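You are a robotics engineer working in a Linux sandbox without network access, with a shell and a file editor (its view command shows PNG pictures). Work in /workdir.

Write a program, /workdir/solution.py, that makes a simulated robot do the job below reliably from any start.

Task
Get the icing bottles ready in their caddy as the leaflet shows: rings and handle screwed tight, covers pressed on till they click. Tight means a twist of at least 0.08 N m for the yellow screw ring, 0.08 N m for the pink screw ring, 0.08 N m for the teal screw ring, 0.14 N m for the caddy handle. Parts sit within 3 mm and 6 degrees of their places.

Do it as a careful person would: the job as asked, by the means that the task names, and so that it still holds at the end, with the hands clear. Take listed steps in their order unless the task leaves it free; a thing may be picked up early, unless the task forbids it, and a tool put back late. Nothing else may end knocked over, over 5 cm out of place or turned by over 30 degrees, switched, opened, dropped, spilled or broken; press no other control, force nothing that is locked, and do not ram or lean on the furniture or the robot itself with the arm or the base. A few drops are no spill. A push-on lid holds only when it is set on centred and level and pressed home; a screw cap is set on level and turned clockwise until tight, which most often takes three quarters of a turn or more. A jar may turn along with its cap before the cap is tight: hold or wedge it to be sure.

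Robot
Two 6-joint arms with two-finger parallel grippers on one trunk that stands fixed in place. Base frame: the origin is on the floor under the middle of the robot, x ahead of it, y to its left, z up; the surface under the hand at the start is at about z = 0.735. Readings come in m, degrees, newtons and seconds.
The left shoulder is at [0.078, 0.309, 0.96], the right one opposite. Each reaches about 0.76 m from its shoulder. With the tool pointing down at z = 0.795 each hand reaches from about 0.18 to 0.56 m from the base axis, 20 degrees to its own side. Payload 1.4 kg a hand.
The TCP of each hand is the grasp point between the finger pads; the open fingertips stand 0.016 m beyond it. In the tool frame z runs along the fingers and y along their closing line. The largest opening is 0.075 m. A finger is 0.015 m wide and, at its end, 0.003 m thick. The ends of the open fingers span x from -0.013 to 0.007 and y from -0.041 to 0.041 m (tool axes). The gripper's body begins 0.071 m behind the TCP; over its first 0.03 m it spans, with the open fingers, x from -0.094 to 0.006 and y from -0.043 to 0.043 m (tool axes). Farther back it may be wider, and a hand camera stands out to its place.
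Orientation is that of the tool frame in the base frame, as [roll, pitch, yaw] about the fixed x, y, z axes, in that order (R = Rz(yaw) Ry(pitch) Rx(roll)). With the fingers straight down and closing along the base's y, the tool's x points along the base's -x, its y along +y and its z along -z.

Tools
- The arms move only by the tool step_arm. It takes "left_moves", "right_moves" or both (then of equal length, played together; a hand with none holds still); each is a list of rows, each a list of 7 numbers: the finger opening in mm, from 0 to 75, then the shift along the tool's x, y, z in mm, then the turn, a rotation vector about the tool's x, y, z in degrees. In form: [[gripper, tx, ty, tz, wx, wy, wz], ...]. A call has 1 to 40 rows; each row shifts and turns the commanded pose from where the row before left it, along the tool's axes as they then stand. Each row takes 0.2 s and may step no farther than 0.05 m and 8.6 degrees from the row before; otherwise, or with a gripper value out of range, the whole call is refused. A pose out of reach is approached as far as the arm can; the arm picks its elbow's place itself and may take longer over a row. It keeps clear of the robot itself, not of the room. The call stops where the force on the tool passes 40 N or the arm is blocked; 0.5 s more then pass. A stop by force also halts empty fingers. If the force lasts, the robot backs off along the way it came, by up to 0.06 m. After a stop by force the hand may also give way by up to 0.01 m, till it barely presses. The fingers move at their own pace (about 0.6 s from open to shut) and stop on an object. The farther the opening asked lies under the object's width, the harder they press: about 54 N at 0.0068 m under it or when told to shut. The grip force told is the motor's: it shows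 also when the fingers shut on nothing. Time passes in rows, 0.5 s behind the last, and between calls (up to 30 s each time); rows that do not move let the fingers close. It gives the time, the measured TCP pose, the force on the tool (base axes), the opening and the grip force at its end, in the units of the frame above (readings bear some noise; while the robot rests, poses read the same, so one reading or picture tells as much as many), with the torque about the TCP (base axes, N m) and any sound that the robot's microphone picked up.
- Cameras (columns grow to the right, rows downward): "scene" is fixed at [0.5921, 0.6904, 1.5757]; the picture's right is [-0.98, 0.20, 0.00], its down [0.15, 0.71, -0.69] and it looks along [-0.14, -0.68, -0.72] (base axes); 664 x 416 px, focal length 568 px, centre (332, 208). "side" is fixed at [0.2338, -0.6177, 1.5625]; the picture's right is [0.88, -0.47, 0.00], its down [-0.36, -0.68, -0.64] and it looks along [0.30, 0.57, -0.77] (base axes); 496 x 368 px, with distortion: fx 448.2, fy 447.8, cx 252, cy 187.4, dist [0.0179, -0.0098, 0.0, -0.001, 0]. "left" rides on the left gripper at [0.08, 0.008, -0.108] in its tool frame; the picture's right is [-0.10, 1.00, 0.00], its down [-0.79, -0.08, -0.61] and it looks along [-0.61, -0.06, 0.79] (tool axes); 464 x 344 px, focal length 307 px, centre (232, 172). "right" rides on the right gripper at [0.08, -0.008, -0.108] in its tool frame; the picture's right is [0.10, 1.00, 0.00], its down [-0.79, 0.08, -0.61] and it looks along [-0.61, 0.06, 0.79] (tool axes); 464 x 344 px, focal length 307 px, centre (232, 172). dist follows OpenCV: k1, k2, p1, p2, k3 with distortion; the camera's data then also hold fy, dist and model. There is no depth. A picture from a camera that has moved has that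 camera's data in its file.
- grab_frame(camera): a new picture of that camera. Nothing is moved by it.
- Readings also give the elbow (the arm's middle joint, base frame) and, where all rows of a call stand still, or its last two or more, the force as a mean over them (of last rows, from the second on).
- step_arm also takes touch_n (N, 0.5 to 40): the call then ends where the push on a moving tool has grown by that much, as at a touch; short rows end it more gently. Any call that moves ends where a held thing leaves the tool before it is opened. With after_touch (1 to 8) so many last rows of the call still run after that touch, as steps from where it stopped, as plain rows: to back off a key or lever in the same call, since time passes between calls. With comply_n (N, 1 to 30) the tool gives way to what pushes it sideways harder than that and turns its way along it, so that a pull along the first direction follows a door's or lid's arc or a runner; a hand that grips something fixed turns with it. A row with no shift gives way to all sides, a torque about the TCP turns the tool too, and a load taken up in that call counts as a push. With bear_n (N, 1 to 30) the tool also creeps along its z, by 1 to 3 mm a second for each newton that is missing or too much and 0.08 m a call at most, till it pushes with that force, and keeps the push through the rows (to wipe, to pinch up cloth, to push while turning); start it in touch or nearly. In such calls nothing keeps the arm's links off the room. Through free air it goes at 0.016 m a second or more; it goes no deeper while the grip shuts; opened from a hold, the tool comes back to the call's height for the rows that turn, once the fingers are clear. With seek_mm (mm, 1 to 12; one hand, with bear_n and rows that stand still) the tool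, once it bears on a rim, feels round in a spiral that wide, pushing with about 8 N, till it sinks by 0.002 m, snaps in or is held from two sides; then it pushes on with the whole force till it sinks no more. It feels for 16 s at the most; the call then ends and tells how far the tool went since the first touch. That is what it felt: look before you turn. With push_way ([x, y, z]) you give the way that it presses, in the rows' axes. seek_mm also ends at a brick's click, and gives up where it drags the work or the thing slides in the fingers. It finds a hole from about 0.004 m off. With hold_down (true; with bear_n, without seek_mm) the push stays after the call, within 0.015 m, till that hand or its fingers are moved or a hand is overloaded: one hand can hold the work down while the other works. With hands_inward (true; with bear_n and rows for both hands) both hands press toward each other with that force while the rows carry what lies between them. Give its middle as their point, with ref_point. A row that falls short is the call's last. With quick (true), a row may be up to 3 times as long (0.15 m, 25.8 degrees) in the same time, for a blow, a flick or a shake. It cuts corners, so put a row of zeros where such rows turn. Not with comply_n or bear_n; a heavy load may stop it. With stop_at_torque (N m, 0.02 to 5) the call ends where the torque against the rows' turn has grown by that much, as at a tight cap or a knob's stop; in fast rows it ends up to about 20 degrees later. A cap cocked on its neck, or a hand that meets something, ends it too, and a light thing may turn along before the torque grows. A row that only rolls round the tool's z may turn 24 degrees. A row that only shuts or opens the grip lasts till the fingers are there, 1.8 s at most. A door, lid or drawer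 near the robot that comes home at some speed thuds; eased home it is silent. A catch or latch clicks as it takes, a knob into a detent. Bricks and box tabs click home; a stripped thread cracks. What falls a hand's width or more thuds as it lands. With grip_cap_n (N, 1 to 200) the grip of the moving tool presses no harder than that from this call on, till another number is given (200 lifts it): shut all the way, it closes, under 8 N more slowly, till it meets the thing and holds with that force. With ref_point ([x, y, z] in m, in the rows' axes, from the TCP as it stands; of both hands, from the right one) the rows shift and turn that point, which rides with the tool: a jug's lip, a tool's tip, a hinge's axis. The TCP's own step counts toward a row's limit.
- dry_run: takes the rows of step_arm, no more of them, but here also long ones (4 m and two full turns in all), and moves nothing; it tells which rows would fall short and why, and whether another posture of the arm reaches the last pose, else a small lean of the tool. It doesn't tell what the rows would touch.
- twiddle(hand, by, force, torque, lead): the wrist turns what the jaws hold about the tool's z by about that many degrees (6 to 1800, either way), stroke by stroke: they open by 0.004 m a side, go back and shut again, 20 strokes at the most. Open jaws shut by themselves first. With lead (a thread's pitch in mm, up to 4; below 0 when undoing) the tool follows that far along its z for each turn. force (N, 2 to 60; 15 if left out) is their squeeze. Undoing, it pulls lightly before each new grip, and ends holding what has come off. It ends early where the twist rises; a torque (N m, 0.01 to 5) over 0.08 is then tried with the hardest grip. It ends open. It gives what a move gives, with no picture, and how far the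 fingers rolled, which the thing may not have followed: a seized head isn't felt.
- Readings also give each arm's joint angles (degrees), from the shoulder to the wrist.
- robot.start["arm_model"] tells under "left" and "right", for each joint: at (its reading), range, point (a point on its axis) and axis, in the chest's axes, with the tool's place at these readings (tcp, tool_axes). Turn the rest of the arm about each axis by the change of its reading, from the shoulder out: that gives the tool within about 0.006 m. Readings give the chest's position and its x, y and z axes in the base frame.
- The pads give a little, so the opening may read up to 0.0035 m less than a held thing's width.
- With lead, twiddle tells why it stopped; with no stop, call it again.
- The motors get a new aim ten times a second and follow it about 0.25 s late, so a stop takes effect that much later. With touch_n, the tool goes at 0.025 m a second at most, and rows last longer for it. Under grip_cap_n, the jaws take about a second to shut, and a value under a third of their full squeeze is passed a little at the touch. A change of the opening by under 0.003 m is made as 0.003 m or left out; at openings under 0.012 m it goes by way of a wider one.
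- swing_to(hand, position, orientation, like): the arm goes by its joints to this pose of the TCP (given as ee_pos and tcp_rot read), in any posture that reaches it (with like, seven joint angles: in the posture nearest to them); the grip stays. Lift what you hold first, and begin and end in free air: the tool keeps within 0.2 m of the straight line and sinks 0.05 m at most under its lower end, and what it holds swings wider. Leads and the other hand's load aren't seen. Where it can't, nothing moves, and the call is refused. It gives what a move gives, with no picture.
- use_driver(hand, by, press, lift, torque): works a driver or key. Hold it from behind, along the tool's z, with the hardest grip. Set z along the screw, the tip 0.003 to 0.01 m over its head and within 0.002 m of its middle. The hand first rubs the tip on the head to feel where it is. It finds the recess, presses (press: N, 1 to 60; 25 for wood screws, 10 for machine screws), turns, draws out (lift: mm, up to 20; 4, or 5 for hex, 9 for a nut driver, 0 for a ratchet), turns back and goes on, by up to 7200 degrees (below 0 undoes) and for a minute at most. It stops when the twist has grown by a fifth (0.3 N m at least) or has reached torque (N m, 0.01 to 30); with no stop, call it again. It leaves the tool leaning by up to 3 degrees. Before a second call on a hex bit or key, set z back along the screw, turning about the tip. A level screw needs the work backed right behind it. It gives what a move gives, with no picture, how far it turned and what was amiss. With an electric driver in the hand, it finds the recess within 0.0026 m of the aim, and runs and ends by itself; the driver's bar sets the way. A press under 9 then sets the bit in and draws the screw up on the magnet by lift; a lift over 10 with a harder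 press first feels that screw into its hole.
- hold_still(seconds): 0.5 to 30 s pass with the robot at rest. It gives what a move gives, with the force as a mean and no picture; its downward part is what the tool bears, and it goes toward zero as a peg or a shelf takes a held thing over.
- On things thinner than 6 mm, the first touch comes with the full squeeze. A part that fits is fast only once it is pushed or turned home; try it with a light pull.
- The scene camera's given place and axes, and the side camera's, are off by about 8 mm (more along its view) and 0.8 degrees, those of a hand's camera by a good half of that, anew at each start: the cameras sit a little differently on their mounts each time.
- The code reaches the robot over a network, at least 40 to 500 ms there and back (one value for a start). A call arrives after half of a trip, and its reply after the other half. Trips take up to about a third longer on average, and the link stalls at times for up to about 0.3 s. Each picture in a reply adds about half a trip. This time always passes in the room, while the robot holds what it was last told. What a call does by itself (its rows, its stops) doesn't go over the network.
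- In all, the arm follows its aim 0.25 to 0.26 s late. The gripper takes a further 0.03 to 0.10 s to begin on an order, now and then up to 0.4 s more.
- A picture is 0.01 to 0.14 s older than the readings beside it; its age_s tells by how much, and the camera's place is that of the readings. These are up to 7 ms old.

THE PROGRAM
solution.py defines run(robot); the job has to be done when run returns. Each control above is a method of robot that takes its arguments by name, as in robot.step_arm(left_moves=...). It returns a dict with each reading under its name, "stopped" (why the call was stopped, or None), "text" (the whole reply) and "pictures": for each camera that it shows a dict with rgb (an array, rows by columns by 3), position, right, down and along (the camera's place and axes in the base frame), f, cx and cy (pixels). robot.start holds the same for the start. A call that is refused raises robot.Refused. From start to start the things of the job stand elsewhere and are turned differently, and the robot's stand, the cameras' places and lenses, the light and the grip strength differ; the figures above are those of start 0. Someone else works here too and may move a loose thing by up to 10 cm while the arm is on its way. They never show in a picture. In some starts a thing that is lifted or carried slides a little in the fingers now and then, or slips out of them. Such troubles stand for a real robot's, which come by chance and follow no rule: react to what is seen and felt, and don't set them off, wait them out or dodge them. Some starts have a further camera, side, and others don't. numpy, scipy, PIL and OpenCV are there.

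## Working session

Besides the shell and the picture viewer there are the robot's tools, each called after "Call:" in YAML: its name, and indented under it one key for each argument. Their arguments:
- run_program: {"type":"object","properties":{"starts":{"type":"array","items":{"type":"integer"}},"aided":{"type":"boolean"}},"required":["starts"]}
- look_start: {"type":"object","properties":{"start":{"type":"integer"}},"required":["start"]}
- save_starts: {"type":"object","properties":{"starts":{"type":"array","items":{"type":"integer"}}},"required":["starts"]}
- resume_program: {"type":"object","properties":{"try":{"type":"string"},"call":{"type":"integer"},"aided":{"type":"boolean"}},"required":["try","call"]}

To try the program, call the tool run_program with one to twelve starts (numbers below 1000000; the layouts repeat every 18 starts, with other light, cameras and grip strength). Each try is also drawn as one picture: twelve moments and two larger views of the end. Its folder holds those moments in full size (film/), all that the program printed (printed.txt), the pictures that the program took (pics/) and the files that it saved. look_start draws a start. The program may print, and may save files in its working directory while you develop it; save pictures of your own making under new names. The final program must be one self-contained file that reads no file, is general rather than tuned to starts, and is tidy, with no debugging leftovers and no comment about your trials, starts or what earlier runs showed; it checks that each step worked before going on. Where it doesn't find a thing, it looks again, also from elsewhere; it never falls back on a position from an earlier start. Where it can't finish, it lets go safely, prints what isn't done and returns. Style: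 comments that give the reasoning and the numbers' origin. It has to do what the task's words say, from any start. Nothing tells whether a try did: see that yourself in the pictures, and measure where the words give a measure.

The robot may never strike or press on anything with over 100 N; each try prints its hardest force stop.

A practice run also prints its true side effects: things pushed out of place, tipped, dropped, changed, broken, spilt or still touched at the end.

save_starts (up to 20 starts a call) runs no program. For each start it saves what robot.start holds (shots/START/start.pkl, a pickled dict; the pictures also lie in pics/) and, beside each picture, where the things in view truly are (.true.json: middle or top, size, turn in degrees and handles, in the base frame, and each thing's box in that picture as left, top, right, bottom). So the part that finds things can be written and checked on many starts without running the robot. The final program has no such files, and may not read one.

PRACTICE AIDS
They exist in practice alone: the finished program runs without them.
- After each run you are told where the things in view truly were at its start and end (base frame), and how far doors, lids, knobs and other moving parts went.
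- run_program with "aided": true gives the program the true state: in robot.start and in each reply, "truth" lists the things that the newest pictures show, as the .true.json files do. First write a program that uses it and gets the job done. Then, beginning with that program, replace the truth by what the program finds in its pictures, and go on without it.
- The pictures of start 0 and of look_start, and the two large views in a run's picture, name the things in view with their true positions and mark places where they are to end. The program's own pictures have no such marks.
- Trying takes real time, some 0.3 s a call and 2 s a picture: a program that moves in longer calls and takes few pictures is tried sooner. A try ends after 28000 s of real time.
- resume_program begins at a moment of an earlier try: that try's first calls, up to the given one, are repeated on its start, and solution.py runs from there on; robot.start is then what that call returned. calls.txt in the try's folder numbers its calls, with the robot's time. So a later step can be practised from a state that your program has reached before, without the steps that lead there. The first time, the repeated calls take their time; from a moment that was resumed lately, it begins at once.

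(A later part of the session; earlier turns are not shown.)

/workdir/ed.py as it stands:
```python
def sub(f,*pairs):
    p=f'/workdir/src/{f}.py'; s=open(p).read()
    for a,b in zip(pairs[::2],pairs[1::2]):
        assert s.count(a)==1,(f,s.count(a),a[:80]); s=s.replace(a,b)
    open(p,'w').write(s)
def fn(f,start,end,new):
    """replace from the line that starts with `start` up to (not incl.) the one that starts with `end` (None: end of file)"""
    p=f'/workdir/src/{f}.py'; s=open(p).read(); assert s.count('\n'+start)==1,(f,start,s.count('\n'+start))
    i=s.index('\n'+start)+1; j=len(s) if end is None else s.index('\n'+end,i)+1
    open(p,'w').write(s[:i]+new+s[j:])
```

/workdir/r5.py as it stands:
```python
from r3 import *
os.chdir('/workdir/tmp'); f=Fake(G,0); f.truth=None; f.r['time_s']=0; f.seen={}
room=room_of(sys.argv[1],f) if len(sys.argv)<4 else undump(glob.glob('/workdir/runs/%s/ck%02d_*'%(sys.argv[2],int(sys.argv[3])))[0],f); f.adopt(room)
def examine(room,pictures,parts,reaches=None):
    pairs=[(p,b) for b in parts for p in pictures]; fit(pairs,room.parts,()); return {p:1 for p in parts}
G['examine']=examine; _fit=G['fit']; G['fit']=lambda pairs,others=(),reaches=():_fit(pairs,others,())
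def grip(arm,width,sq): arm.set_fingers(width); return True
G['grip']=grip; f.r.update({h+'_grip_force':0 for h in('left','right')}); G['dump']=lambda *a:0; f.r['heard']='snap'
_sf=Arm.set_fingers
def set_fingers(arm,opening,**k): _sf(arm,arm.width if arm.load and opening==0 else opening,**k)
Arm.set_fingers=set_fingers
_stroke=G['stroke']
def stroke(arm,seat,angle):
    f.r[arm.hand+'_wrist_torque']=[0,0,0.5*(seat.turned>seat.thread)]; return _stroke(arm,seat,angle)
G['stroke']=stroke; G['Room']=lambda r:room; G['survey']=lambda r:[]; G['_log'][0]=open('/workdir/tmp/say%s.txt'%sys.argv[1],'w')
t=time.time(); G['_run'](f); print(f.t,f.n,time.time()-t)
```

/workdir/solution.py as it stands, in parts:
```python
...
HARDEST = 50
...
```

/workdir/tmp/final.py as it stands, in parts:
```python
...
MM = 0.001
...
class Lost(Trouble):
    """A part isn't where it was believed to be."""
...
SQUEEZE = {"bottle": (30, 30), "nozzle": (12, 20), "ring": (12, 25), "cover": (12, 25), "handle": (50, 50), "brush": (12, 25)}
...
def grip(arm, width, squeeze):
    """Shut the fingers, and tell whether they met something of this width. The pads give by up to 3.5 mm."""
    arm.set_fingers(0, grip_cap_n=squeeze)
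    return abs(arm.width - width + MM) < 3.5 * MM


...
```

Call:
run_program:
  starts: [588,589,590,591,594,595]
  aided: true

```text
start 588: the program ran to its end; ended at 578 s after 279 calls; force stops 0; side effects: none; picture: runs/035_start588/film.png
truly, at the start (base frame, m): bottle caddy middle [0.332, 0.055, 0.756], turned 63.0 degrees; yellow icing bottle middle [0.5, 0.26, 0.786], turned 151.0 degrees; piping nozzle middle [0.429, -0.252, 0.752], turned 38.0 degrees; pink icing bottle middle [0.522, 0.072, 0.786], turned 168.0 degrees; piping nozzle middle [0.531, -0.158, 0.752], turned 162.0 degrees; teal icing bottle middle [0.627, 0.027, 0.786], turned 156.0 degrees; piping nozzle middle [0.317, -0.284, 0.752], turned -115.0 degrees; nozzle brush middle [0.341, 0.245, 0.796], turned -90.0 degrees; yellow screw ring middle [0.308, -0.379, 0.743], turned -177.0 degrees; nozzle cover middle [0.42, -0.339, 0.746], turned 176.0 degrees; pink screw ring middle [0.275, -0.176, 0.743], turned -139.0 degrees; nozzle cover middle [0.481, -0.3, 0.746], turned 39.0 degrees; teal screw ring middle [0.585, -0.127, 0.743], turned -24.0 degrees; nozzle cover middle [0.54, -0.04, 0.746], turned -110.0 degrees; caddy handle middle [0.381, 0.293, 0.747], turned 155.0 degrees; white guide ring middle [0.335, -0.47, 0.743], turned -90.0 degrees
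truly, at the end (base frame, m): bottle caddy middle [0.332, 0.055, 0.756], turned 63.0 degrees; yellow icing bottle middle [0.5, 0.26, 0.786], turned 151.0 degrees; piping nozzle middle [0.429, -0.252, 0.752], turned 38.0 degrees; pink icing bottle middle [0.522, 0.072, 0.786], turned 168.0 degrees; piping nozzle middle [0.531, -0.158, 0.752], turned 162.0 degrees; teal icing bottle middle [0.375, 0.084, 0.794], turned 153.0 degrees; piping nozzle middle [0.375, 0.084, 0.854], turned 115.0 degrees; nozzle brush middle [0.341, 0.245, 0.796], turned -90.0 degrees; yellow screw ring middle [0.308, -0.379, 0.743], turned -177.0 degrees; nozzle cover middle [0.42, -0.339, 0.746], turned 176.0 degrees; pink screw ring middle [0.275, -0.176, 0.743], turned -139.0 degrees; nozzle cover middle [0.481, -0.3, 0.746], turned 39.0 degrees; teal screw ring middle [0.585, -0.122, 0.743], turned -25.0 degrees; nozzle cover middle [0.54, -0.04, 0.746], turned -110.0 degrees; caddy handle middle [0.381, 0.293, 0.747], turned 155.0 degrees; white guide ring middle [0.335, -0.47, 0.743], turned -90.0 degrees
Trying again, as the nozzle is not where it was.
Done: every part is in its place, screwed tight or clicked on.

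start 589: the program ran to its end; ended at 544 s after 271 calls; force stops 0; side effects: none; picture: runs/035_start589/film.png
truly, at the start (base frame, m): bottle caddy middle [0.493, 0.149, 0.756], turned -85.0 degrees; yellow icing bottle middle [0.356, 0.293, 0.786], turned 11.0 degrees; piping nozzle middle [0.328, 0.094, 0.752], turned 116.0 degrees; pink icing bottle middle [0.319, 0.193, 0.786], turned 111.0 degrees; piping nozzle middle [0.359, -0.011, 0.752], turned 169.0 degrees; teal icing bottle middle [0.322, 0.45, 0.786], turned -26.0 degrees; piping nozzle middle [0.636, 0.194, 0.752], turned 47.0 degrees; nozzle brush middle [0.391, 0.395, 0.796], turned -90.0 degrees; yellow screw ring middle [0.51, -0.247, 0.743], turned 89.0 degrees; nozzle cover middle [0.46, -0.051, 0.746], turned -99.0 degrees; pink screw ring middle [0.527, -0.15, 0.743], turned -3.0 degrees; nozzle cover middle [0.46, -0.101, 0.746], turned 147.0 degrees; teal screw ring middle [0.606, -0.115, 0.743], turned 8.0 degrees; nozzle cover middle [0.365, -0.175, 0.746], turned -14.0 degrees; caddy handle middle [0.65, 0.315, 0.747], turned 7.0 degrees; white guide ring middle [0.385, -0.32, 0.743], turned -90.0 degrees
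truly, at the end (base frame, m): bottle caddy middle [0.493, 0.149, 0.756], turned -85.0 degrees; yellow icing bottle middle [0.356, 0.293, 0.786], turned 11.0 degrees; piping nozzle middle [0.546, 0.154, 0.854], turned -87.0 degrees; pink icing bottle middle [0.545, 0.154, 0.794], turned -175.0 degrees; piping nozzle middle [0.359, -0.011, 0.752], turned 169.0 degrees; teal icing bottle middle [0.322, 0.45, 0.786], turned -26.0 degrees; piping nozzle middle [0.636, 0.194, 0.752], turned 47.0 degrees; nozzle brush middle [0.391, 0.395, 0.796], turned -90.0 degrees; yellow screw ring middle [0.51, -0.247, 0.743], turned 89.0 degrees; nozzle cover middle [0.46, -0.051, 0.746], turned -99.0 degrees; pink screw ring middle [0.527, -0.15, 0.743], turned -3.0 degrees; nozzle cover middle [0.46, -0.101, 0.746], turned 147.0 degrees; teal screw ring middle [0.606, -0.115, 0.743], turned 8.0 degrees; nozzle cover middle [0.365, -0.175, 0.746], turned -14.0 degrees; caddy handle middle [0.65, 0.315, 0.747], turned 7.0 degrees; white guide ring middle [0.385, -0.32, 0.743], turned -90.0 degrees
Trying again, as the nozzle is not where it was.
Done: every part is in its place, screwed tight or clicked on.

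start 590: the program ran to its end; ended at 636 s after 266 calls; force stops 0; side effects: none; picture: runs/035_start590/film.png
truly, at the start (base frame, m): bottle caddy middle [0.489, 0.088, 0.756], turned -94.0 degrees; yellow icing bottle middle [0.395, 0.232, 0.786], turned -71.0 degrees; piping nozzle middle [0.44, 0.34, 0.752], turned 3.0 degrees; pink icing bottle middle [0.611, 0.275, 0.786], turned -30.0 degrees; piping nozzle middle [0.698, 0.167, 0.752], turned 93.0 degrees; teal icing bottle middle [0.423, 0.462, 0.786], turned -63.0 degrees; piping nozzle middle [0.515, 0.342, 0.752], turned -100.0 degrees; nozzle brush middle [0.391, 0.395, 0.796], turned -90.0 degrees; yellow screw ring middle [0.587, -0.055, 0.743], turned 96.0 degrees; nozzle cover middle [0.309, 0.132, 0.746], turned -161.0 degrees; pink screw ring middle [0.471, -0.163, 0.743], turned 149.0 degrees; nozzle cover middle [0.671, -0.145, 0.746], turned -164.0 degrees; teal screw ring middle [0.415, -0.239, 0.743], turned -4.0 degrees; nozzle cover middle [0.413, -0.046, 0.746], turned 145.0 degrees; caddy handle middle [0.309, 0.26, 0.747], turned 72.0 degrees; white guide ring middle [0.385, -0.32, 0.743], turned -90.0 degrees
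truly, at the end (base frame, m): bottle caddy middle [0.489, 0.088, 0.756], turned -94.0 degrees; yellow icing bottle middle [0.395, 0.232, 0.786], turned -71.0 degrees; piping nozzle middle [0.44, 0.34, 0.752], turned 3.0 degrees; pink icing bottle middle [0.54, 0.085, 0.794], turned -4.0 degrees; piping nozzle middle [0.698, 0.167, 0.752], turned 93.0 degrees; teal icing bottle middle [0.423, 0.462, 0.786], turned -63.0 degrees; piping nozzle middle [0.54, 0.085, 0.854], turned -73.0 degrees; nozzle brush middle [0.391, 0.395, 0.796], turned -90.0 degrees; yellow screw ring middle [0.587, -0.055, 0.743], turned 96.0 degrees; nozzle cover middle [0.309, 0.132, 0.746], turned -161.0 degrees; pink screw ring middle [0.471, -0.163, 0.743], turned 149.0 degrees; nozzle cover middle [0.671, -0.145, 0.746], turned -164.0 degrees; teal screw ring middle [0.415, -0.239, 0.743], turned -4.0 degrees; nozzle cover middle [0.413, -0.046, 0.746], turned 145.0 degrees; caddy handle middle [0.309, 0.26, 0.747], turned 72.0 degrees; white guide ring middle [0.385, -0.32, 0.743], turned -90.0 degrees
Trying again, as the nozzle is not where it was.
Done: every part is in its place, screwed tight or clicked on.

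start 591: the program ran to its end; ended at 642 s after 300 calls; force stops 0; side effects: none; picture: runs/035_start591/film.png
truly, at the start (base frame, m): bottle caddy middle [0.49, -0.065, 0.756], turned -90.0 degrees; yellow icing bottle middle [0.51, 0.231, 0.786], turned 29.0 degrees; piping nozzle middle [0.434, -0.282, 0.752], turned 115.0 degrees; pink icing bottle middle [0.67, 0.104, 0.786], turned -40.0 degrees; piping nozzle middle [0.495, -0.411, 0.752], turned 42.0 degrees; teal icing bottle middle [0.587, -0.275, 0.786], turned -176.0 degrees; piping nozzle middle [0.33, -0.184, 0.752], turned -121.0 degrees; nozzle brush middle [0.391, 0.195, 0.796], turned -90.0 degrees; yellow screw ring middle [0.63, -0.015, 0.743], turned 123.0 degrees; nozzle cover middle [0.427, -0.356, 0.746], turned -93.0 degrees; pink screw ring middle [0.587, -0.4, 0.743], turned -103.0 degrees; nozzle cover middle [0.339, -0.288, 0.746], turned -167.0 degrees; teal screw ring middle [0.42, -0.2, 0.743], turned 137.0 degrees; nozzle cover middle [0.642, -0.091, 0.746], turned 160.0 degrees; caddy handle middle [0.298, -0.011, 0.742], turned 112.0 degrees; white guide ring middle [0.385, -0.52, 0.743], turned -90.0 degrees
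truly, at the end (base frame, m): bottle caddy middle [0.49, -0.065, 0.756], turned -90.0 degrees; yellow icing bottle middle [0.51, 0.231, 0.786], turned 29.0 degrees; piping nozzle middle [0.434, -0.282, 0.752], turned 115.0 degrees; pink icing bottle middle [0.542, -0.065, 0.794], turned 0.0 degrees; piping nozzle middle [0.495, -0.411, 0.752], turned 42.0 degrees; teal icing bottle middle [0.587, -0.275, 0.786], turned -176.0 degrees; piping nozzle middle [0.542, -0.065, 0.854], turned 72.0 degrees; nozzle brush middle [0.391, 0.195, 0.796], turned -90.0 degrees; yellow screw ring middle [0.63, -0.015, 0.743], turned 123.0 degrees; nozzle cover middle [0.427, -0.356, 0.746], turned -93.0 degrees; pink screw ring middle [0.587, -0.4, 0.743], turned -103.0 degrees; nozzle cover middle [0.339, -0.288, 0.746], turned -167.0 degrees; teal screw ring middle [0.42, -0.2, 0.743], turned 137.0 degrees; nozzle cover middle [0.642, -0.091, 0.746], turned 160.0 degrees; caddy handle middle [0.298, -0.011, 0.742], turned 112.0 degrees; white guide ring middle [0.385, -0.52, 0.743], turned -90.0 degrees
Trying again, as the nozzle is not where it was.
Done: every part is in its place, screwed tight or clicked on.

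start 594: the program ran to its end; ended at 741 s after 347 calls; force stops 0; side effects: none; picture: runs/035_start594/film.png
truly, at the start (base frame, m): bottle caddy middle [0.49, 0.035, 0.756], turned -90.0 degrees; yellow icing bottle middle [0.538, 0.288, 0.786], turned -37.0 degrees; piping nozzle middle [0.662, -0.21, 0.752], turned 56.0 degrees; pink icing bottle middle [0.642, 0.082, 0.786], turned 37.0 degrees; piping nozzle middle [0.633, 0.207, 0.752], turned 69.0 degrees; teal icing bottle middle [0.454, 0.198, 0.786], turned 18.0 degrees; piping nozzle middle [0.712, -0.298, 0.752], turned 48.0 degrees; nozzle brush middle [0.391, 0.295, 0.796], turned -90.0 degrees; yellow screw ring middle [0.597, -0.165, 0.743], turned -16.0 degrees; nozzle cover middle [0.351, -0.11, 0.746], turned 19.0 degrees; pink screw ring middle [0.394, -0.316, 0.743], turned -30.0 degrees; nozzle cover middle [0.421, -0.244, 0.746], turned 32.0 degrees; teal screw ring middle [0.433, -0.163, 0.743], turned -159.0 degrees; nozzle cover middle [0.485, -0.287, 0.746], turned 154.0 degrees; caddy handle middle [0.307, 0.151, 0.746], turned -128.0 degrees; white guide ring middle [0.385, -0.42, 0.743], turned -90.0 degrees
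truly, at the end (base frame, m): bottle caddy middle [0.49, 0.035, 0.756], turned -90.0 degrees; yellow icing bottle middle [0.538, 0.288, 0.786], turned -37.0 degrees; piping nozzle middle [0.662, -0.21, 0.752], turned 56.0 degrees; pink icing bottle middle [0.542, 0.035, 0.794], turned 91.0 degrees; piping nozzle middle [0.482, -0.124, 0.743], turned -171.0 degrees; teal icing bottle middle [0.454, 0.198, 0.786], turned 18.0 degrees; piping nozzle middle [0.712, -0.298, 0.752], turned 48.0 degrees; nozzle brush middle [0.391, 0.295, 0.796], turned -90.0 degrees; yellow screw ring middle [0.597, -0.165, 0.743], turned -16.0 degrees; nozzle cover middle [0.351, -0.11, 0.746], turned 19.0 degrees; pink screw ring middle [0.394, -0.316, 0.743], turned -30.0 degrees; nozzle cover middle [0.421, -0.244, 0.746], turned 32.0 degrees; teal screw ring middle [0.433, -0.163, 0.743], turned -159.0 degrees; nozzle cover middle [0.485, -0.287, 0.746], turned 154.0 degrees; caddy handle middle [0.307, 0.151, 0.746], turned -128.0 degrees; white guide ring middle [0.385, -0.42, 0.743], turned -90.0 degrees
Trying again, as the nozzle is not where it was.
Trying again, as the nozzle is not where it was.
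Trying again, as the nozzle is not where it was.
Trying again, as the nozzle is not where it was.
Trying again, as the nozzle is not where it was.
Not done: nozzle; exp time out.

start 595: the program ran to its end; ended at 793 s after 330 calls; force stops 0; side effects: none; picture: runs/035_start595/film.png
truly, at the start (base frame, m): bottle caddy middle [0.44, 0.035, 0.756], turned -90.0 degrees; yellow icing bottle middle [0.593, 0.101, 0.786], turned -18.0 degrees; piping nozzle middle [0.471, -0.196, 0.752], turned -153.0 degrees; pink icing bottle middle [0.424, -0.13, 0.786], turned -127.0 degrees; piping nozzle middle [0.239, -0.212, 0.752], turned -127.0 degrees; teal icing bottle middle [0.574, -0.069, 0.786], turned -88.0 degrees; piping nozzle middle [0.304, -0.107, 0.752], turned -91.0 degrees; nozzle brush middle [0.341, 0.295, 0.796], turned -90.0 degrees; yellow screw ring middle [0.296, 0.056, 0.743], turned 115.0 degrees; nozzle cover middle [0.471, -0.245, 0.746], turned -129.0 degrees; pink screw ring middle [0.35, -0.202, 0.743], turned -102.0 degrees; nozzle cover middle [0.263, -0.062, 0.746], turned 38.0 degrees; teal screw ring middle [0.395, -0.275, 0.743], turned -119.0 degrees; nozzle cover middle [0.54, -0.231, 0.746], turned 147.0 degrees; caddy handle middle [0.412, 0.2, 0.747], turned -8.0 degrees; white guide ring middle [0.335, -0.42, 0.743], turned -90.0 degrees
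truly, at the end (base frame, m): bottle caddy middle [0.44, 0.035, 0.756], turned -90.0 degrees; yellow icing bottle middle [0.593, 0.101, 0.786], turned -18.0 degrees; piping nozzle middle [0.471, -0.196, 0.752], turned -153.0 degrees; pink icing bottle middle [0.492, 0.035, 0.794], turned -180.0 degrees; piping nozzle middle [0.239, -0.212, 0.752], turned -127.0 degrees; teal icing bottle middle [0.574, -0.069, 0.786], turned -88.0 degrees; piping nozzle middle [0.492, 0.035, 0.854], turned -115.0 degrees; nozzle brush middle [0.341, 0.295, 0.796], turned -90.0 degrees; yellow screw ring middle [0.296, 0.056, 0.743], turned 115.0 degrees; nozzle cover middle [0.471, -0.245, 0.746], turned -129.0 degrees; pink screw ring middle [0.35, -0.202, 0.743], turned -102.0 degrees; nozzle cover middle [0.263, -0.062, 0.746], turned 38.0 degrees; teal screw ring middle [0.395, -0.275, 0.743], turned -119.0 degrees; nozzle cover middle [0.54, -0.231, 0.746], turned 147.0 degrees; caddy handle middle [0.412, 0.2, 0.747], turned -8.0 degrees; white guide ring middle [0.335, -0.42, 0.743], turned -90.0 degrees
Trying again, as the nozzle is not where it was.
Trying again, as the nozzle did not go in.
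Done: every part is in its place, screwed tight or clicked on.
```

```bash
cd /workdir; cp -r src old/src_035; sed -n '/DISPLACED/,$p' runs/035_start594/say.txt | cut -c1-230 | head -50; echo; sed -n '/DISPLACED/,$p' runs/035_start595/say.txt | cut -c1-200 | head -70
```

```text
  DISPLACED [  2.1  27.6 133.7] y-122 t106 foot -11
TROUBLE the nozzle is not where it was [None, None] [16.2 19.3  8.9] y-122 t106 foot -11
  find nozzle [('0.55', 1, array([ 498.4, -125.6,  742.8])), ('0.31', 1, array([ 425.7, -239.4,  742.9])), ('0.31', 1, array([ 505.9, -403.0,  742.8])), ('0.23', 1, array([457.8, -28.5, 772.9]))] [16.2 19.3  8.9] y-122 t106 foot -
pick nozzle right lean 6 cost 6.9 rest 1
   fit@257 noz 0.10(96) fix [-0.2 -0.3 -0.1] | err [ 2.8 -0.2 -0.2] y-122 t106 foot -11
   fit@259 noz 0.13(110) fix [-0.1 -0.0 -0.0] | err [ 2.6 -0.0 -0.2] y-122 t106 foot -11
   fit@261 noz 0.14(133) fix [ 0.0 -0.0  0.2] | err [ 2.6 -0.1 -0.2] y-122 t106 foot -11
  at [-0.4 -1.2 -2.5] [-1.5 -0.4  0.7]
  grip width 20.7 of 18.0 force 14.8
TROUBLE the nozzle is not where it was [None, None] [ 4.6 -2.1 -0.2] y-115 t106 foot -11
  find nozzle [('0.50', 1, array([ 495.6, -125.0,  742.8])), ('0.18', 1, array([496.2,  44.4, 772.9])), ('0.17', 1, array([457.1, -21.5, 772.9])), ('0.13', 1, array([ 706.3, -301.1,  742.9]))] [ 4.6 -2.1 -0.2] y-115 t106 foot -11
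pick nozzle right lean 14 cost 7.0 rest 1
   fit@282 noz 0.17(116) fix [-0.0  0.6 -0.1] | err [ 3.1 -2.6 -0.2] y-115 t106 foot -11
   fit@284 noz 0.12(124) fix [0.0 0.2 0.1] | err [ 3.0 -3.5 -0.2] y-115 t106 foot -11
   fit@286 noz 0.14(133) fix [-0.1  0.3 -0.2] | err [ 4.0 -3.0 -0.2] y-120 t106 foot -11
  at [ 0.3  0.3 -0.2] [-1.3 -0.2  1.2]
  grip width 20.7 of 18.0 force 12.6
TROUBLE the nozzle is not where it was [None, None] [ 7.0 -1.0 -0.2] y-129 t106 foot -11
  find nozzle [('0.52', 1, array([ 491.8, -127.4,  742.8])), ('0.19', 0, array([499.0,  38.2, 781.8])), ('0.18', 1, array([457.7, -23.6, 772.9])), ('0.16', 1, array([ 710.6, -301.8,  742.9]))] [ 7.0 -1.0 -0.2] y-129 t106 foot -11
pick nozzle right lean 22 cost 7.4 rest 1
   fit@309 noz 0.16(121) fix [-0.1  0.7 -0.2] | err [ 3.1 -2.1 -0.2] y-129 t106 foot -11
   fit@311 noz 0.12(126) fix [-0.1  0.3 -0.2] | err [ 2.6 -3.0 -0.2] y-129 t106 foot -11
   fit@313 noz 0.12(134) fix [-0.3  0.2  0.0] | err [ 4.6 -4.2 -0.2] y-166 t106 foot -9
  at [-0.4  0.1 -0.7] [-1.5 -0.9  1.0]
  grip width 20.9 of 18.0 force 14.4
TROUBLE the nozzle is not where it was [None, None] [ 7.6 -3.2 -0.2] y-172 t106 foot -9
  find nozzle [('0.42', 1, array([ 484.5, -126.5,  742.9])), ('0.38', 0, array([ 429.6, -160.4,  751.9])), ('0.22', 1, array([ 511.9, -398.1,  742.9])), ('0.19', 1, array([457.5, -28.6, 772.8]))] [ 7.6 -3.2 -0.2] y-173 t106 foot -
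pick nozzle right lean 2 cost 7.0 rest 1
   fit@334 noz 0.14(93) fix [-0.1 -0.3 -0.1] | err [ 1.2 -1.1 -0.1] y-173 t106 foot -9
   fit@336 noz 0.17(101) fix [-0.1 -0.2 -0.1] | err [ 0.9 -1.5 -0.1] y-173 t106 foot -9
   fit@338 noz 0.13(133) fix [-0.0 -0.2  0.1] | err [ 0.9 -1.3 -0.1] y-173 t106 foot -9
  at [-0.2  0.2 -1.3] [-0.2  0.1  0.1]
  grip width 20.9 of 18.0 force 14.4
TROUBLE the nozzle is not where it was [None, None] [ 1.9 -3.3 -0.1] y-172 t106 foot -9
Traceback (most recent call last):
  File "solution.py", line 2598, in run
    persist(room, seats, seat)
    ~~~~~~~^^^^^^^^^^^^^^^^^^^
  File "solution.py", line 2562, in persist
    recover(room, seats, trouble)
    ~~~~~~~^^^^^^^^^^^^^^^^^^^^^^
  File "solution.py", line 2678, in recover
    if room.arms[0].robot.last['time_s']>700: raise RuntimeError('exp time out')
                                              ^^^^^^^^^^^^^^^^^^^^^^^^^^^^^^^^^^
RuntimeError: exp time out


  DISPLACED [ 11.2 -13.5 135.5] y-52 t106 foot -9
TROUBLE the nozzle is not where it was [None, None] [ 17.2 -25.3   8.9] y-52 t106 foot -9
  find nozzle [('0.50', 1, array([628.5, 286.3, 742.9])), ('0.18', 1, array([417.9, 289.2, 742.8])), ('0.04', 1, array([333.6, 383.7, 742.8])), ('0.03', 0, array([660.8, -29.3, 751.9]))] [ 17.2 -25.3 
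pick nozzle left lean 34 cost 8.6 rest 1
   fit@207 noz 0.24(188) fix [-0.3 -0.4  0.3] | err [-0.4 -0.7 -0.1] y-52 t106 foot -9
   fit@209 noz 0.33(188) fix [ 0.4 -0.2  1.3] | err [-1.9 -0.9  0.0] y-52 t106 foot -9
   fit@211 noz 0.52(186) fix [ 0.5 -0.1  1.2] | err [-2.8 -1.4  0.2] y-52 t106 foot -9
  at [-0.7 -0.7 -4.4] [-0.3  0.9  0.5]
  at [ 1.2 -0.9  0.5] [-1.5 -1.3  1.4]
  grip width 20.5 of 18.0 force 15.8
   fit@217 noz 0.41(188) fix [-0.0  0.0  0.0] | err [-4.0 -1.4  1.0] y-53 t106 foot 37
  in hand [-0.6  0.2 -0.6  0.2 -0.9  0.2] width 20.5 0.40
   fit@222 noz 0.42(189) fix [0.0 0.0 0.0] | err [-1.7 -4.0  1.6] y-7 t105 foot 7
  in hand [-0.1  0.2 -0.3  0.2 -0.8  0.2] width 20.5 0.41
  put down [ 0.1  0.1 -0.1] [-1.3  0.1  1.6] [-1.5  0.4  3.1]
   fit@226 noz 0.12(187) fix [-0.1  0.0 -0.2] | err [-0.2 -3.3 -0.2] y-7 t106 foot -9
pick nozzle left lean 34 cost 4.1 rest None
   fit@231 noz 0.21(148) fix [ 0.5 -0.0  0.6] | err [-0.1 -0.2 -0.1] y-7 t106 foot -9
   fit@233 noz 0.27(144) fix [ 0.0 -0.0  0.4] | err [-0.4  0.7 -0.1] y-7 t106 foot -9
   fit@235 noz 0.28(156) fix [-0.0 -0.1  0.1] | err [-0.9  0.9 -0.1] y-7 t106 foot -9
  at [-0.4  0.9 -2.5] [0.9 0.4 1.5]
   fit@240 noz 0.18(109) fix [ 0.0  0.0 -0.0] | err [-1.2 -1.0  9.0] y-1 t134 foot 27
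  in hand [ 1.5  0.3  4.8 -0.0 -4.2  0.0] width 17.8 0.19
  lead 1 [3.2 1.8] [3.2 1.8]
  watch d 0.33 angle 85 az -157 elev 16 shown 0.88 arm 0.0 cost 5.4
  watch d 0.30 angle 129 az -107 elev 22 shown 0.75 arm 0.0 cost 6.7
   fit@251 noz 0.14(51)/0.09(32)/0.17(121) cad 0.36(229)/0.40(145)/0.00(0) bot 0.32(114)/0.32(109)/0.33(132) fix [-0.3  1.1  0.1] [0.0 0.1 0.4] [-1.1 -0.3  1.4] | err [-3.0  4.0  5.6] y-158 t42 foot 1
   fit@251 noz 0.14(51)/0.06(32)/0.17(124) cad 0.36(229)/0.39(145)/0.00(0) bot 0.32(114)/0.32(109)/0.33(132) fix [-0.3  1.1  0.0] [0.0 0.1 0.4] [-1.0 -0.3  1.4] | err [-3.0  3.9  5.6] y-158 t42 foot 1
  in hand [-6.4  0.2  3.7  0.1 -0.5 -0.2] width 17.3 0.15
  over [-2.7 -3.6 24.5 -0.6  4.1  0.3]
   fit@256 noz 0.13(30)/0.11(49)/0.15(116) cad 0.41(146)/0.35(219)/0.00(0) bot 0.31(109)/0.34(108)/0.32(141) fix [0.3 0.5 0.3] [ 0.1 -0.2 -0.1] [-1.1  0.2  0.9] | err [-3.6  4.1  6.2] y-159 t38 foot 1
   fit@256 noz 0.14(30)/0.11(49)/0.15(115) cad 0.41(146)/0.35(219)/0.00(0) bot 0.30(109)/0.34(108)/0.32(141) fix [0.3 0.5 0.3] [ 0.1 -0.2 -0.1] [-1.1  0.2  0.9] | err [-3.6  4.2  6.2] y-159 t38 foot 1
  in hand [-6.8  0.2  4.0  0.1 -1.0 -0.2] width 17.3 0.14
  over [-2.5 -0.6  6.6  0.0 -0.1 -0.4]
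  dropped [ 0.3  0.2 -0.6 -0.5 -0.2 -0.1] [-0.6 -0.2  0.4] [-4.1  4.4  5.6] y-158 t38 foot 101
  slid [ 1.9  0.8  7.7  0.8 -1.5 -0.6] [-0.7 -0.5  1.6] [-4.9  5.9  4.7] y-160 t27 foot 102
  NO ENTRY
TROUBLE the nozzle did not go in [None, None] [-4.6  5.4  4.1] y-160 t27 foot 112
   fit@269 noz 0.18(137) fix [0.0 0.0 0.0] | err [-1.8  5.9  5.6] y17 t134 foot 0
  in hand [-6.9  0.3  3.6  0.1  4.0 -0.1] width 17.3 0.18
  put down [-1.3  0.1 -0.2] [-2.6 -5.1  5.3] [-0.3 -0.5  2.4]
   fit@273 noz 0.21(147) fix [-0.1 -0.0 -0.2] | err [-1.2  3.1 -0.2] y13 t106 foot -9
pick nozzle left lean 34 cost 3.9 rest None
   fit@278 noz 0.23(129) fix [-0.5  0.0 -0.1] | err [-0.4  1.2 -0.1] y13 t106 foot -9
   fit@280 noz 0.19(140) fix [-0.1 -0.1  0.1] | err [-0.5  1.1 -0.1] y13 t106 foot -9
   fit@282 noz 0.24(158) fix [ 0.1  0.0 -0.0] | err [-0.3  1.3 -0.1] y13 t106 foot -9
  at [-1.6 -0.4 -2.8] [-1.6  0.3  1.5]
   fit@287 noz 0.48(104) fix [-0.0 -0.0  0.0] | err [-0.8  1.0  1.9] y16 t107 foot 38
  in hand [-0.5 -0.0  0.4 -0.0 -3.0  0.1] width 17.8 0.45
  lead 1 [3.6 1.9] [3.6 1.9]
  watch d 0.42 angle 37 az -147 elev 10 shown 0.75 arm 0.0 cost 9.2
  watch d 0.30 angle 96 az -87 elev 10 shown 0.75 arm 0.0 cost 6.1
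   fit@300 noz 0.34(38)/0.33(23)/0.39(139) cad 0.42(181)/0.37(214)/0.00(0) bot 0.34(133)/0.30(89)/0.38(132) fix [-0.9  0.5  0.3] [0.2 0.3 0.1] [-1.1 -1.0  1.1] | err [-0.5 -0.4  0.3] y-115 t14 foot 12
  in hand [-1.3 -0.0  1.1  0.0  0.3 -0.0] width 17.5 0.37
  over [-4.4 -0.4 17.7  0.8  3.6  0.0]
   fit@308 noz 0.25(15)/0.34(39)/0.40(142) cad 0.35(220)/0.39(176)/0.00(0) bot 0.31(89)/0.32(131)/0.34(138) fix [0.7 0.1 0.2] [-1.0  0.6  0.0] [-0.8 -1.0  1.0] | err [-0.4 -0.2  0.1] y-115 t11 foot 11
  in hand [-1.5 -0.0  1.3  0.1  0.6 -0.1] width 17.5 0.37
  over [-2.8  0.8  5.5  0.4  0.8  0.1]
  dropped [-0.1  0.1 -0.9  0.3  0.6  0.2] [-1.1  0.0  0.3] [-0.0  0.1  0.4] y-115 t11 foot 108
  slid [-1.4 -0.0  0.3 -0.1  0.2 -0.2] [ 1.2 -0.7  0.0] [-0.6 -1.0  0.4] y-115 t1 foot 102
  entered [-0.2 -0.4  0.2 -0.2 -0.2 -0.1] [-0.6 -0.3 -0.3] [-0.5 -0.3  0.3] y-115 t0 foot 102
   fit@319 noz 0.40(39)/0.21(12)/0.50(65) cad 0.39(176)/0.31(217)/0.00(0) bot 0.35(109)/0.31(73)/0.41(121) fix [-0.9  0.5  0.4] [ 0.5 -0.5  0.3] [-0.8 -1.0  0.6] | err [-0.9 -0.3  1.5] y-115 t0 foot 1
  in hand [-2.9 -0.1  1.9  0.0  0.5 -0.0] width 17.5 0.42
  seen [ 0.2 -0.2  1.4 -0.4 -0.4  0.4]
  watch d 0.30 angle 95 az -87 elev 16 shown 1.00 arm 0.0 cost 4.4
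   fit@327 noz 0.34(54)/0.33(80) cad 0.39(230)/0.00(0) bot 0.40(107)/0.00(0) fix [ 0.8 -0.1  0.4] [-1.0  0.3 -0.2] | err [-0.6  1.4 -0.5] y-115 t0 foot 102
  final [ 0.3  1.1 -0.1  0.7  0.5 -0.0] 0.33 [-1.0  0.5 -0.4] y-115 t0 foot 102
```

```bash
cd /workdir && python3 - <<'EOF'
import ed
ed.sub('i_work','''    if not grip(arm, plan.width, HARDEST if part.fallen else SQUEEZE[part.kind][0]):
        raise Lost(part)
''','''    met = grip(arm, plan.width, HARDEST if part.fallen else SQUEEZE[part.kind][0])
    # On a lying nozzle the pads may meet its rim first, which is 3.7 mm wider and will do for carrying it.
    if not (met or part.kind == "nozzle" and part.rest and 0 < arm.width - plan.width < 4 * MM):
        raise Lost(part)
''')
ed.sub('h_plan','''        least = {"handle": -0.1, "nozzle": 0.3}.get(self.part.kind, 0.4)
''','''        # A fallen nozzle lies at 106 degrees and the palm clears the table up to a lean of 34, so it has to go in at 72.
        least = {"handle": -0.1, "nozzle": 0.3}.get(self.part.kind, 0.4)
''')
EOF
python3 final.py solution.py && timeout 200 python3 r5.py 12 2>&1 | tail -8; python3 final.py solution.py; wc -l solution.py; grep -n "say(\|truth\|open(" solution.py | head; diff old/solution_032.py solution.py
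```

```text
unused ['_']
undefined []
2583 lines; longest [(126, 1891), (126, 1987), (126, 2153), (127, 1168), (127, 1297), (127, 1323), (127, 2008), (128, 1150), (128, 1361), (128, 1385), (128, 2115), (128, 2373)]
Done: every part is in its place, screwed tight or clicked on.
2026.0000000002685 692 122.37697172164917
unused ['_']
undefined []
2583 lines; longest [(126, 1891), (126, 1987), (126, 2153), (127, 1168), (127, 1297), (127, 1323), (127, 2008), (128, 1150), (128, 1361), (128, 1385), (128, 2115), (128, 2373)]
2583 solution.py
1114c1114
< def shape_of(kind, colour):
---
> def shape_of(kind, colour, rest):
1126,1127c1126,1130
<         return [Piece(lathe([(10.85, 0), (10.85, 0.8)], 24), "any"),
<                 Piece(lathe([(9.1, 0.3), (9, 14), (5.95, 24.5), (2.4, 33.7)], 24), "any")]
---
>         # Standing, the steel mirrors the table but for its rim. Lying, it mirrors the grey ceiling all along.
>         look = "grey" if rest else "any"
>         return [Piece(lathe([(10.85, 0), (10.85, 0.8)], 24), look),
>                 Piece(lathe([(9.1, 0.3), (9, 14), (5.95, 24.5), (2.4, 33.7)], 24), look),
>                 Piece(lathe([(8.3, 0)], 20), "dark", -UP)]
1147a1151
> # They follow from the shapes: a fallen nozzle, for one, lies on the flank of its cone with its rim in the air.
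1152c1156
<     "nozzle": [(STANDING, 0), (lying(10.7, 98.5), 360)],
---
>     "nozzle": [(STANDING, 0), (lying(12.55, 106.2), 360)],
1160c1164
< def marks_of(kind, colour):
---
> def marks_of(kind, colour, rest):
1167c1171,1172
<         "nozzle": [("grey", lathe([(10, 0.8)], 10)), ("spot", [(0, 0, 33.5)])],
---
>         "nozzle": ([("grey", lathe([(7.5, 6), (7.5, 14), (4.5, 23), (1.5, 30)], 6))] if rest
>                    else [("grey", lathe([(10, 0.8)], 10)), ("spot", [(0, 0, 33.5)])]),
1183a1189
>     It is made to look as it does from afar in the rest seen_in.
1186,1188c1192,1194
<     def __init__(self, kind, colour=None):
<         super().__init__(np.eye(4), None, shape_of(kind, colour))
<         self.kind, self.colour, self.marks = kind, colour, marks_of(kind, colour)
---
>     def __init__(self, kind, colour=None, seen_in=0):
>         super().__init__(np.eye(4), None, shape_of(kind, colour, seen_in))
>         self.kind, self.colour, self.marks = kind, colour, marks_of(kind, colour, seen_in)
1259,1260c1265,1269
<     mask = cv2.morphologyEx((pic.map(look) > 128).astype(np.uint8), cv2.MORPH_CLOSE, np.ones((3, 3)))
<     _, _, stats, centres = cv2.connectedComponentsWithStats(mask)
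---
>     masks = [cv2.morphologyEx((pic.map(look) > 128).astype(np.uint8), cv2.MORPH_CLOSE, np.ones((3, 3)))]
>     if part.kind == "nozzle" and rest:
>         # It rolls until it meets something, often of the same grey. So patches are also cut at shadows and at narrow necks.
>         masks.append(cv2.erode(masks[0] * (pic.map("spot") < 128), np.ones((3, 3))))
>     stats, centres = (np.vstack(rows) for rows in zip(*(cv2.connectedComponentsWithStats(mask)[2:] for mask in masks)))
1315c1324
<     found, probe = [], Part(kind, colour)
---
>     found = []
1317a1327
>         probe = Part(kind, colour, rest)
1326c1336
<                 part = Part(kind, colour).lay(spot, rest)
---
>                 part = Part(kind, colour, rest).lay(spot, rest)
1589,1590c1599,1601
< # The rests in which a part may be put down on its way, to be taken anew.
< WAY_RESTS = {"bottle": (0, 1), "nozzle": (0,), "ring": (0, 2), "cover": (0, 1), "handle": (0,), "brush": (1,)}
---
> # The rests in which a part may be put down on its way, to be taken anew. One that has fallen over far out can often be
> # taken only in a grip that won't stand it up, so it has to be laid down nearer first.
> WAY_RESTS = {"bottle": (0, 1), "nozzle": (0, 1), "ring": (0, 2), "cover": (0, 1), "handle": (0,), "brush": (1,)}
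1890c1901,1903
<         upright = (-holds.poses[:, Z, Z] > (-0.1 if self.part.kind == "handle" else 0.4)) & (np.abs(holds.poses[:, Z, Y]) < 0.2)
---
>         # A fallen nozzle lies at 106 degrees and the palm clears the table up to a lean of 34, so it has to go in at 72.
>         least = {"handle": -0.1, "nozzle": 0.3}.get(self.part.kind, 0.4)
>         upright = (-holds.poses[:, Z, Z] > least) & (np.abs(holds.poses[:, Z, Y]) < 0.2)
2103c2116
<                  for score, find in found if gap_to_posts(np.r_[find.middle[:2], TABLE_Z, 0][None], known) > 0]
---
>                  for score, find in found if gap_to_posts(np.r_[find.middle[:2], TABLE_Z, 0][None], known) > 3 * MM]
2179c2192,2194
<     if not grip(arm, plan.width, HARDEST if part.fallen else SQUEEZE[part.kind][0]):
---
>     met = grip(arm, plan.width, HARDEST if part.fallen else SQUEEZE[part.kind][0])
>     # On a lying nozzle the pads may meet its rim first, which is 3.7 mm wider and will do for carrying it.
>     if not (met or part.kind == "nozzle" and part.rest and 0 < arm.width - plan.width < 4 * MM):
```

```bash
cd /workdir && cp -r src old/src_036 && cp solution.py old/solution_036.py && md5sum solution.py
```

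```text
7fa298cfbf24bef73d1928f0197a6c02  solution.py
```

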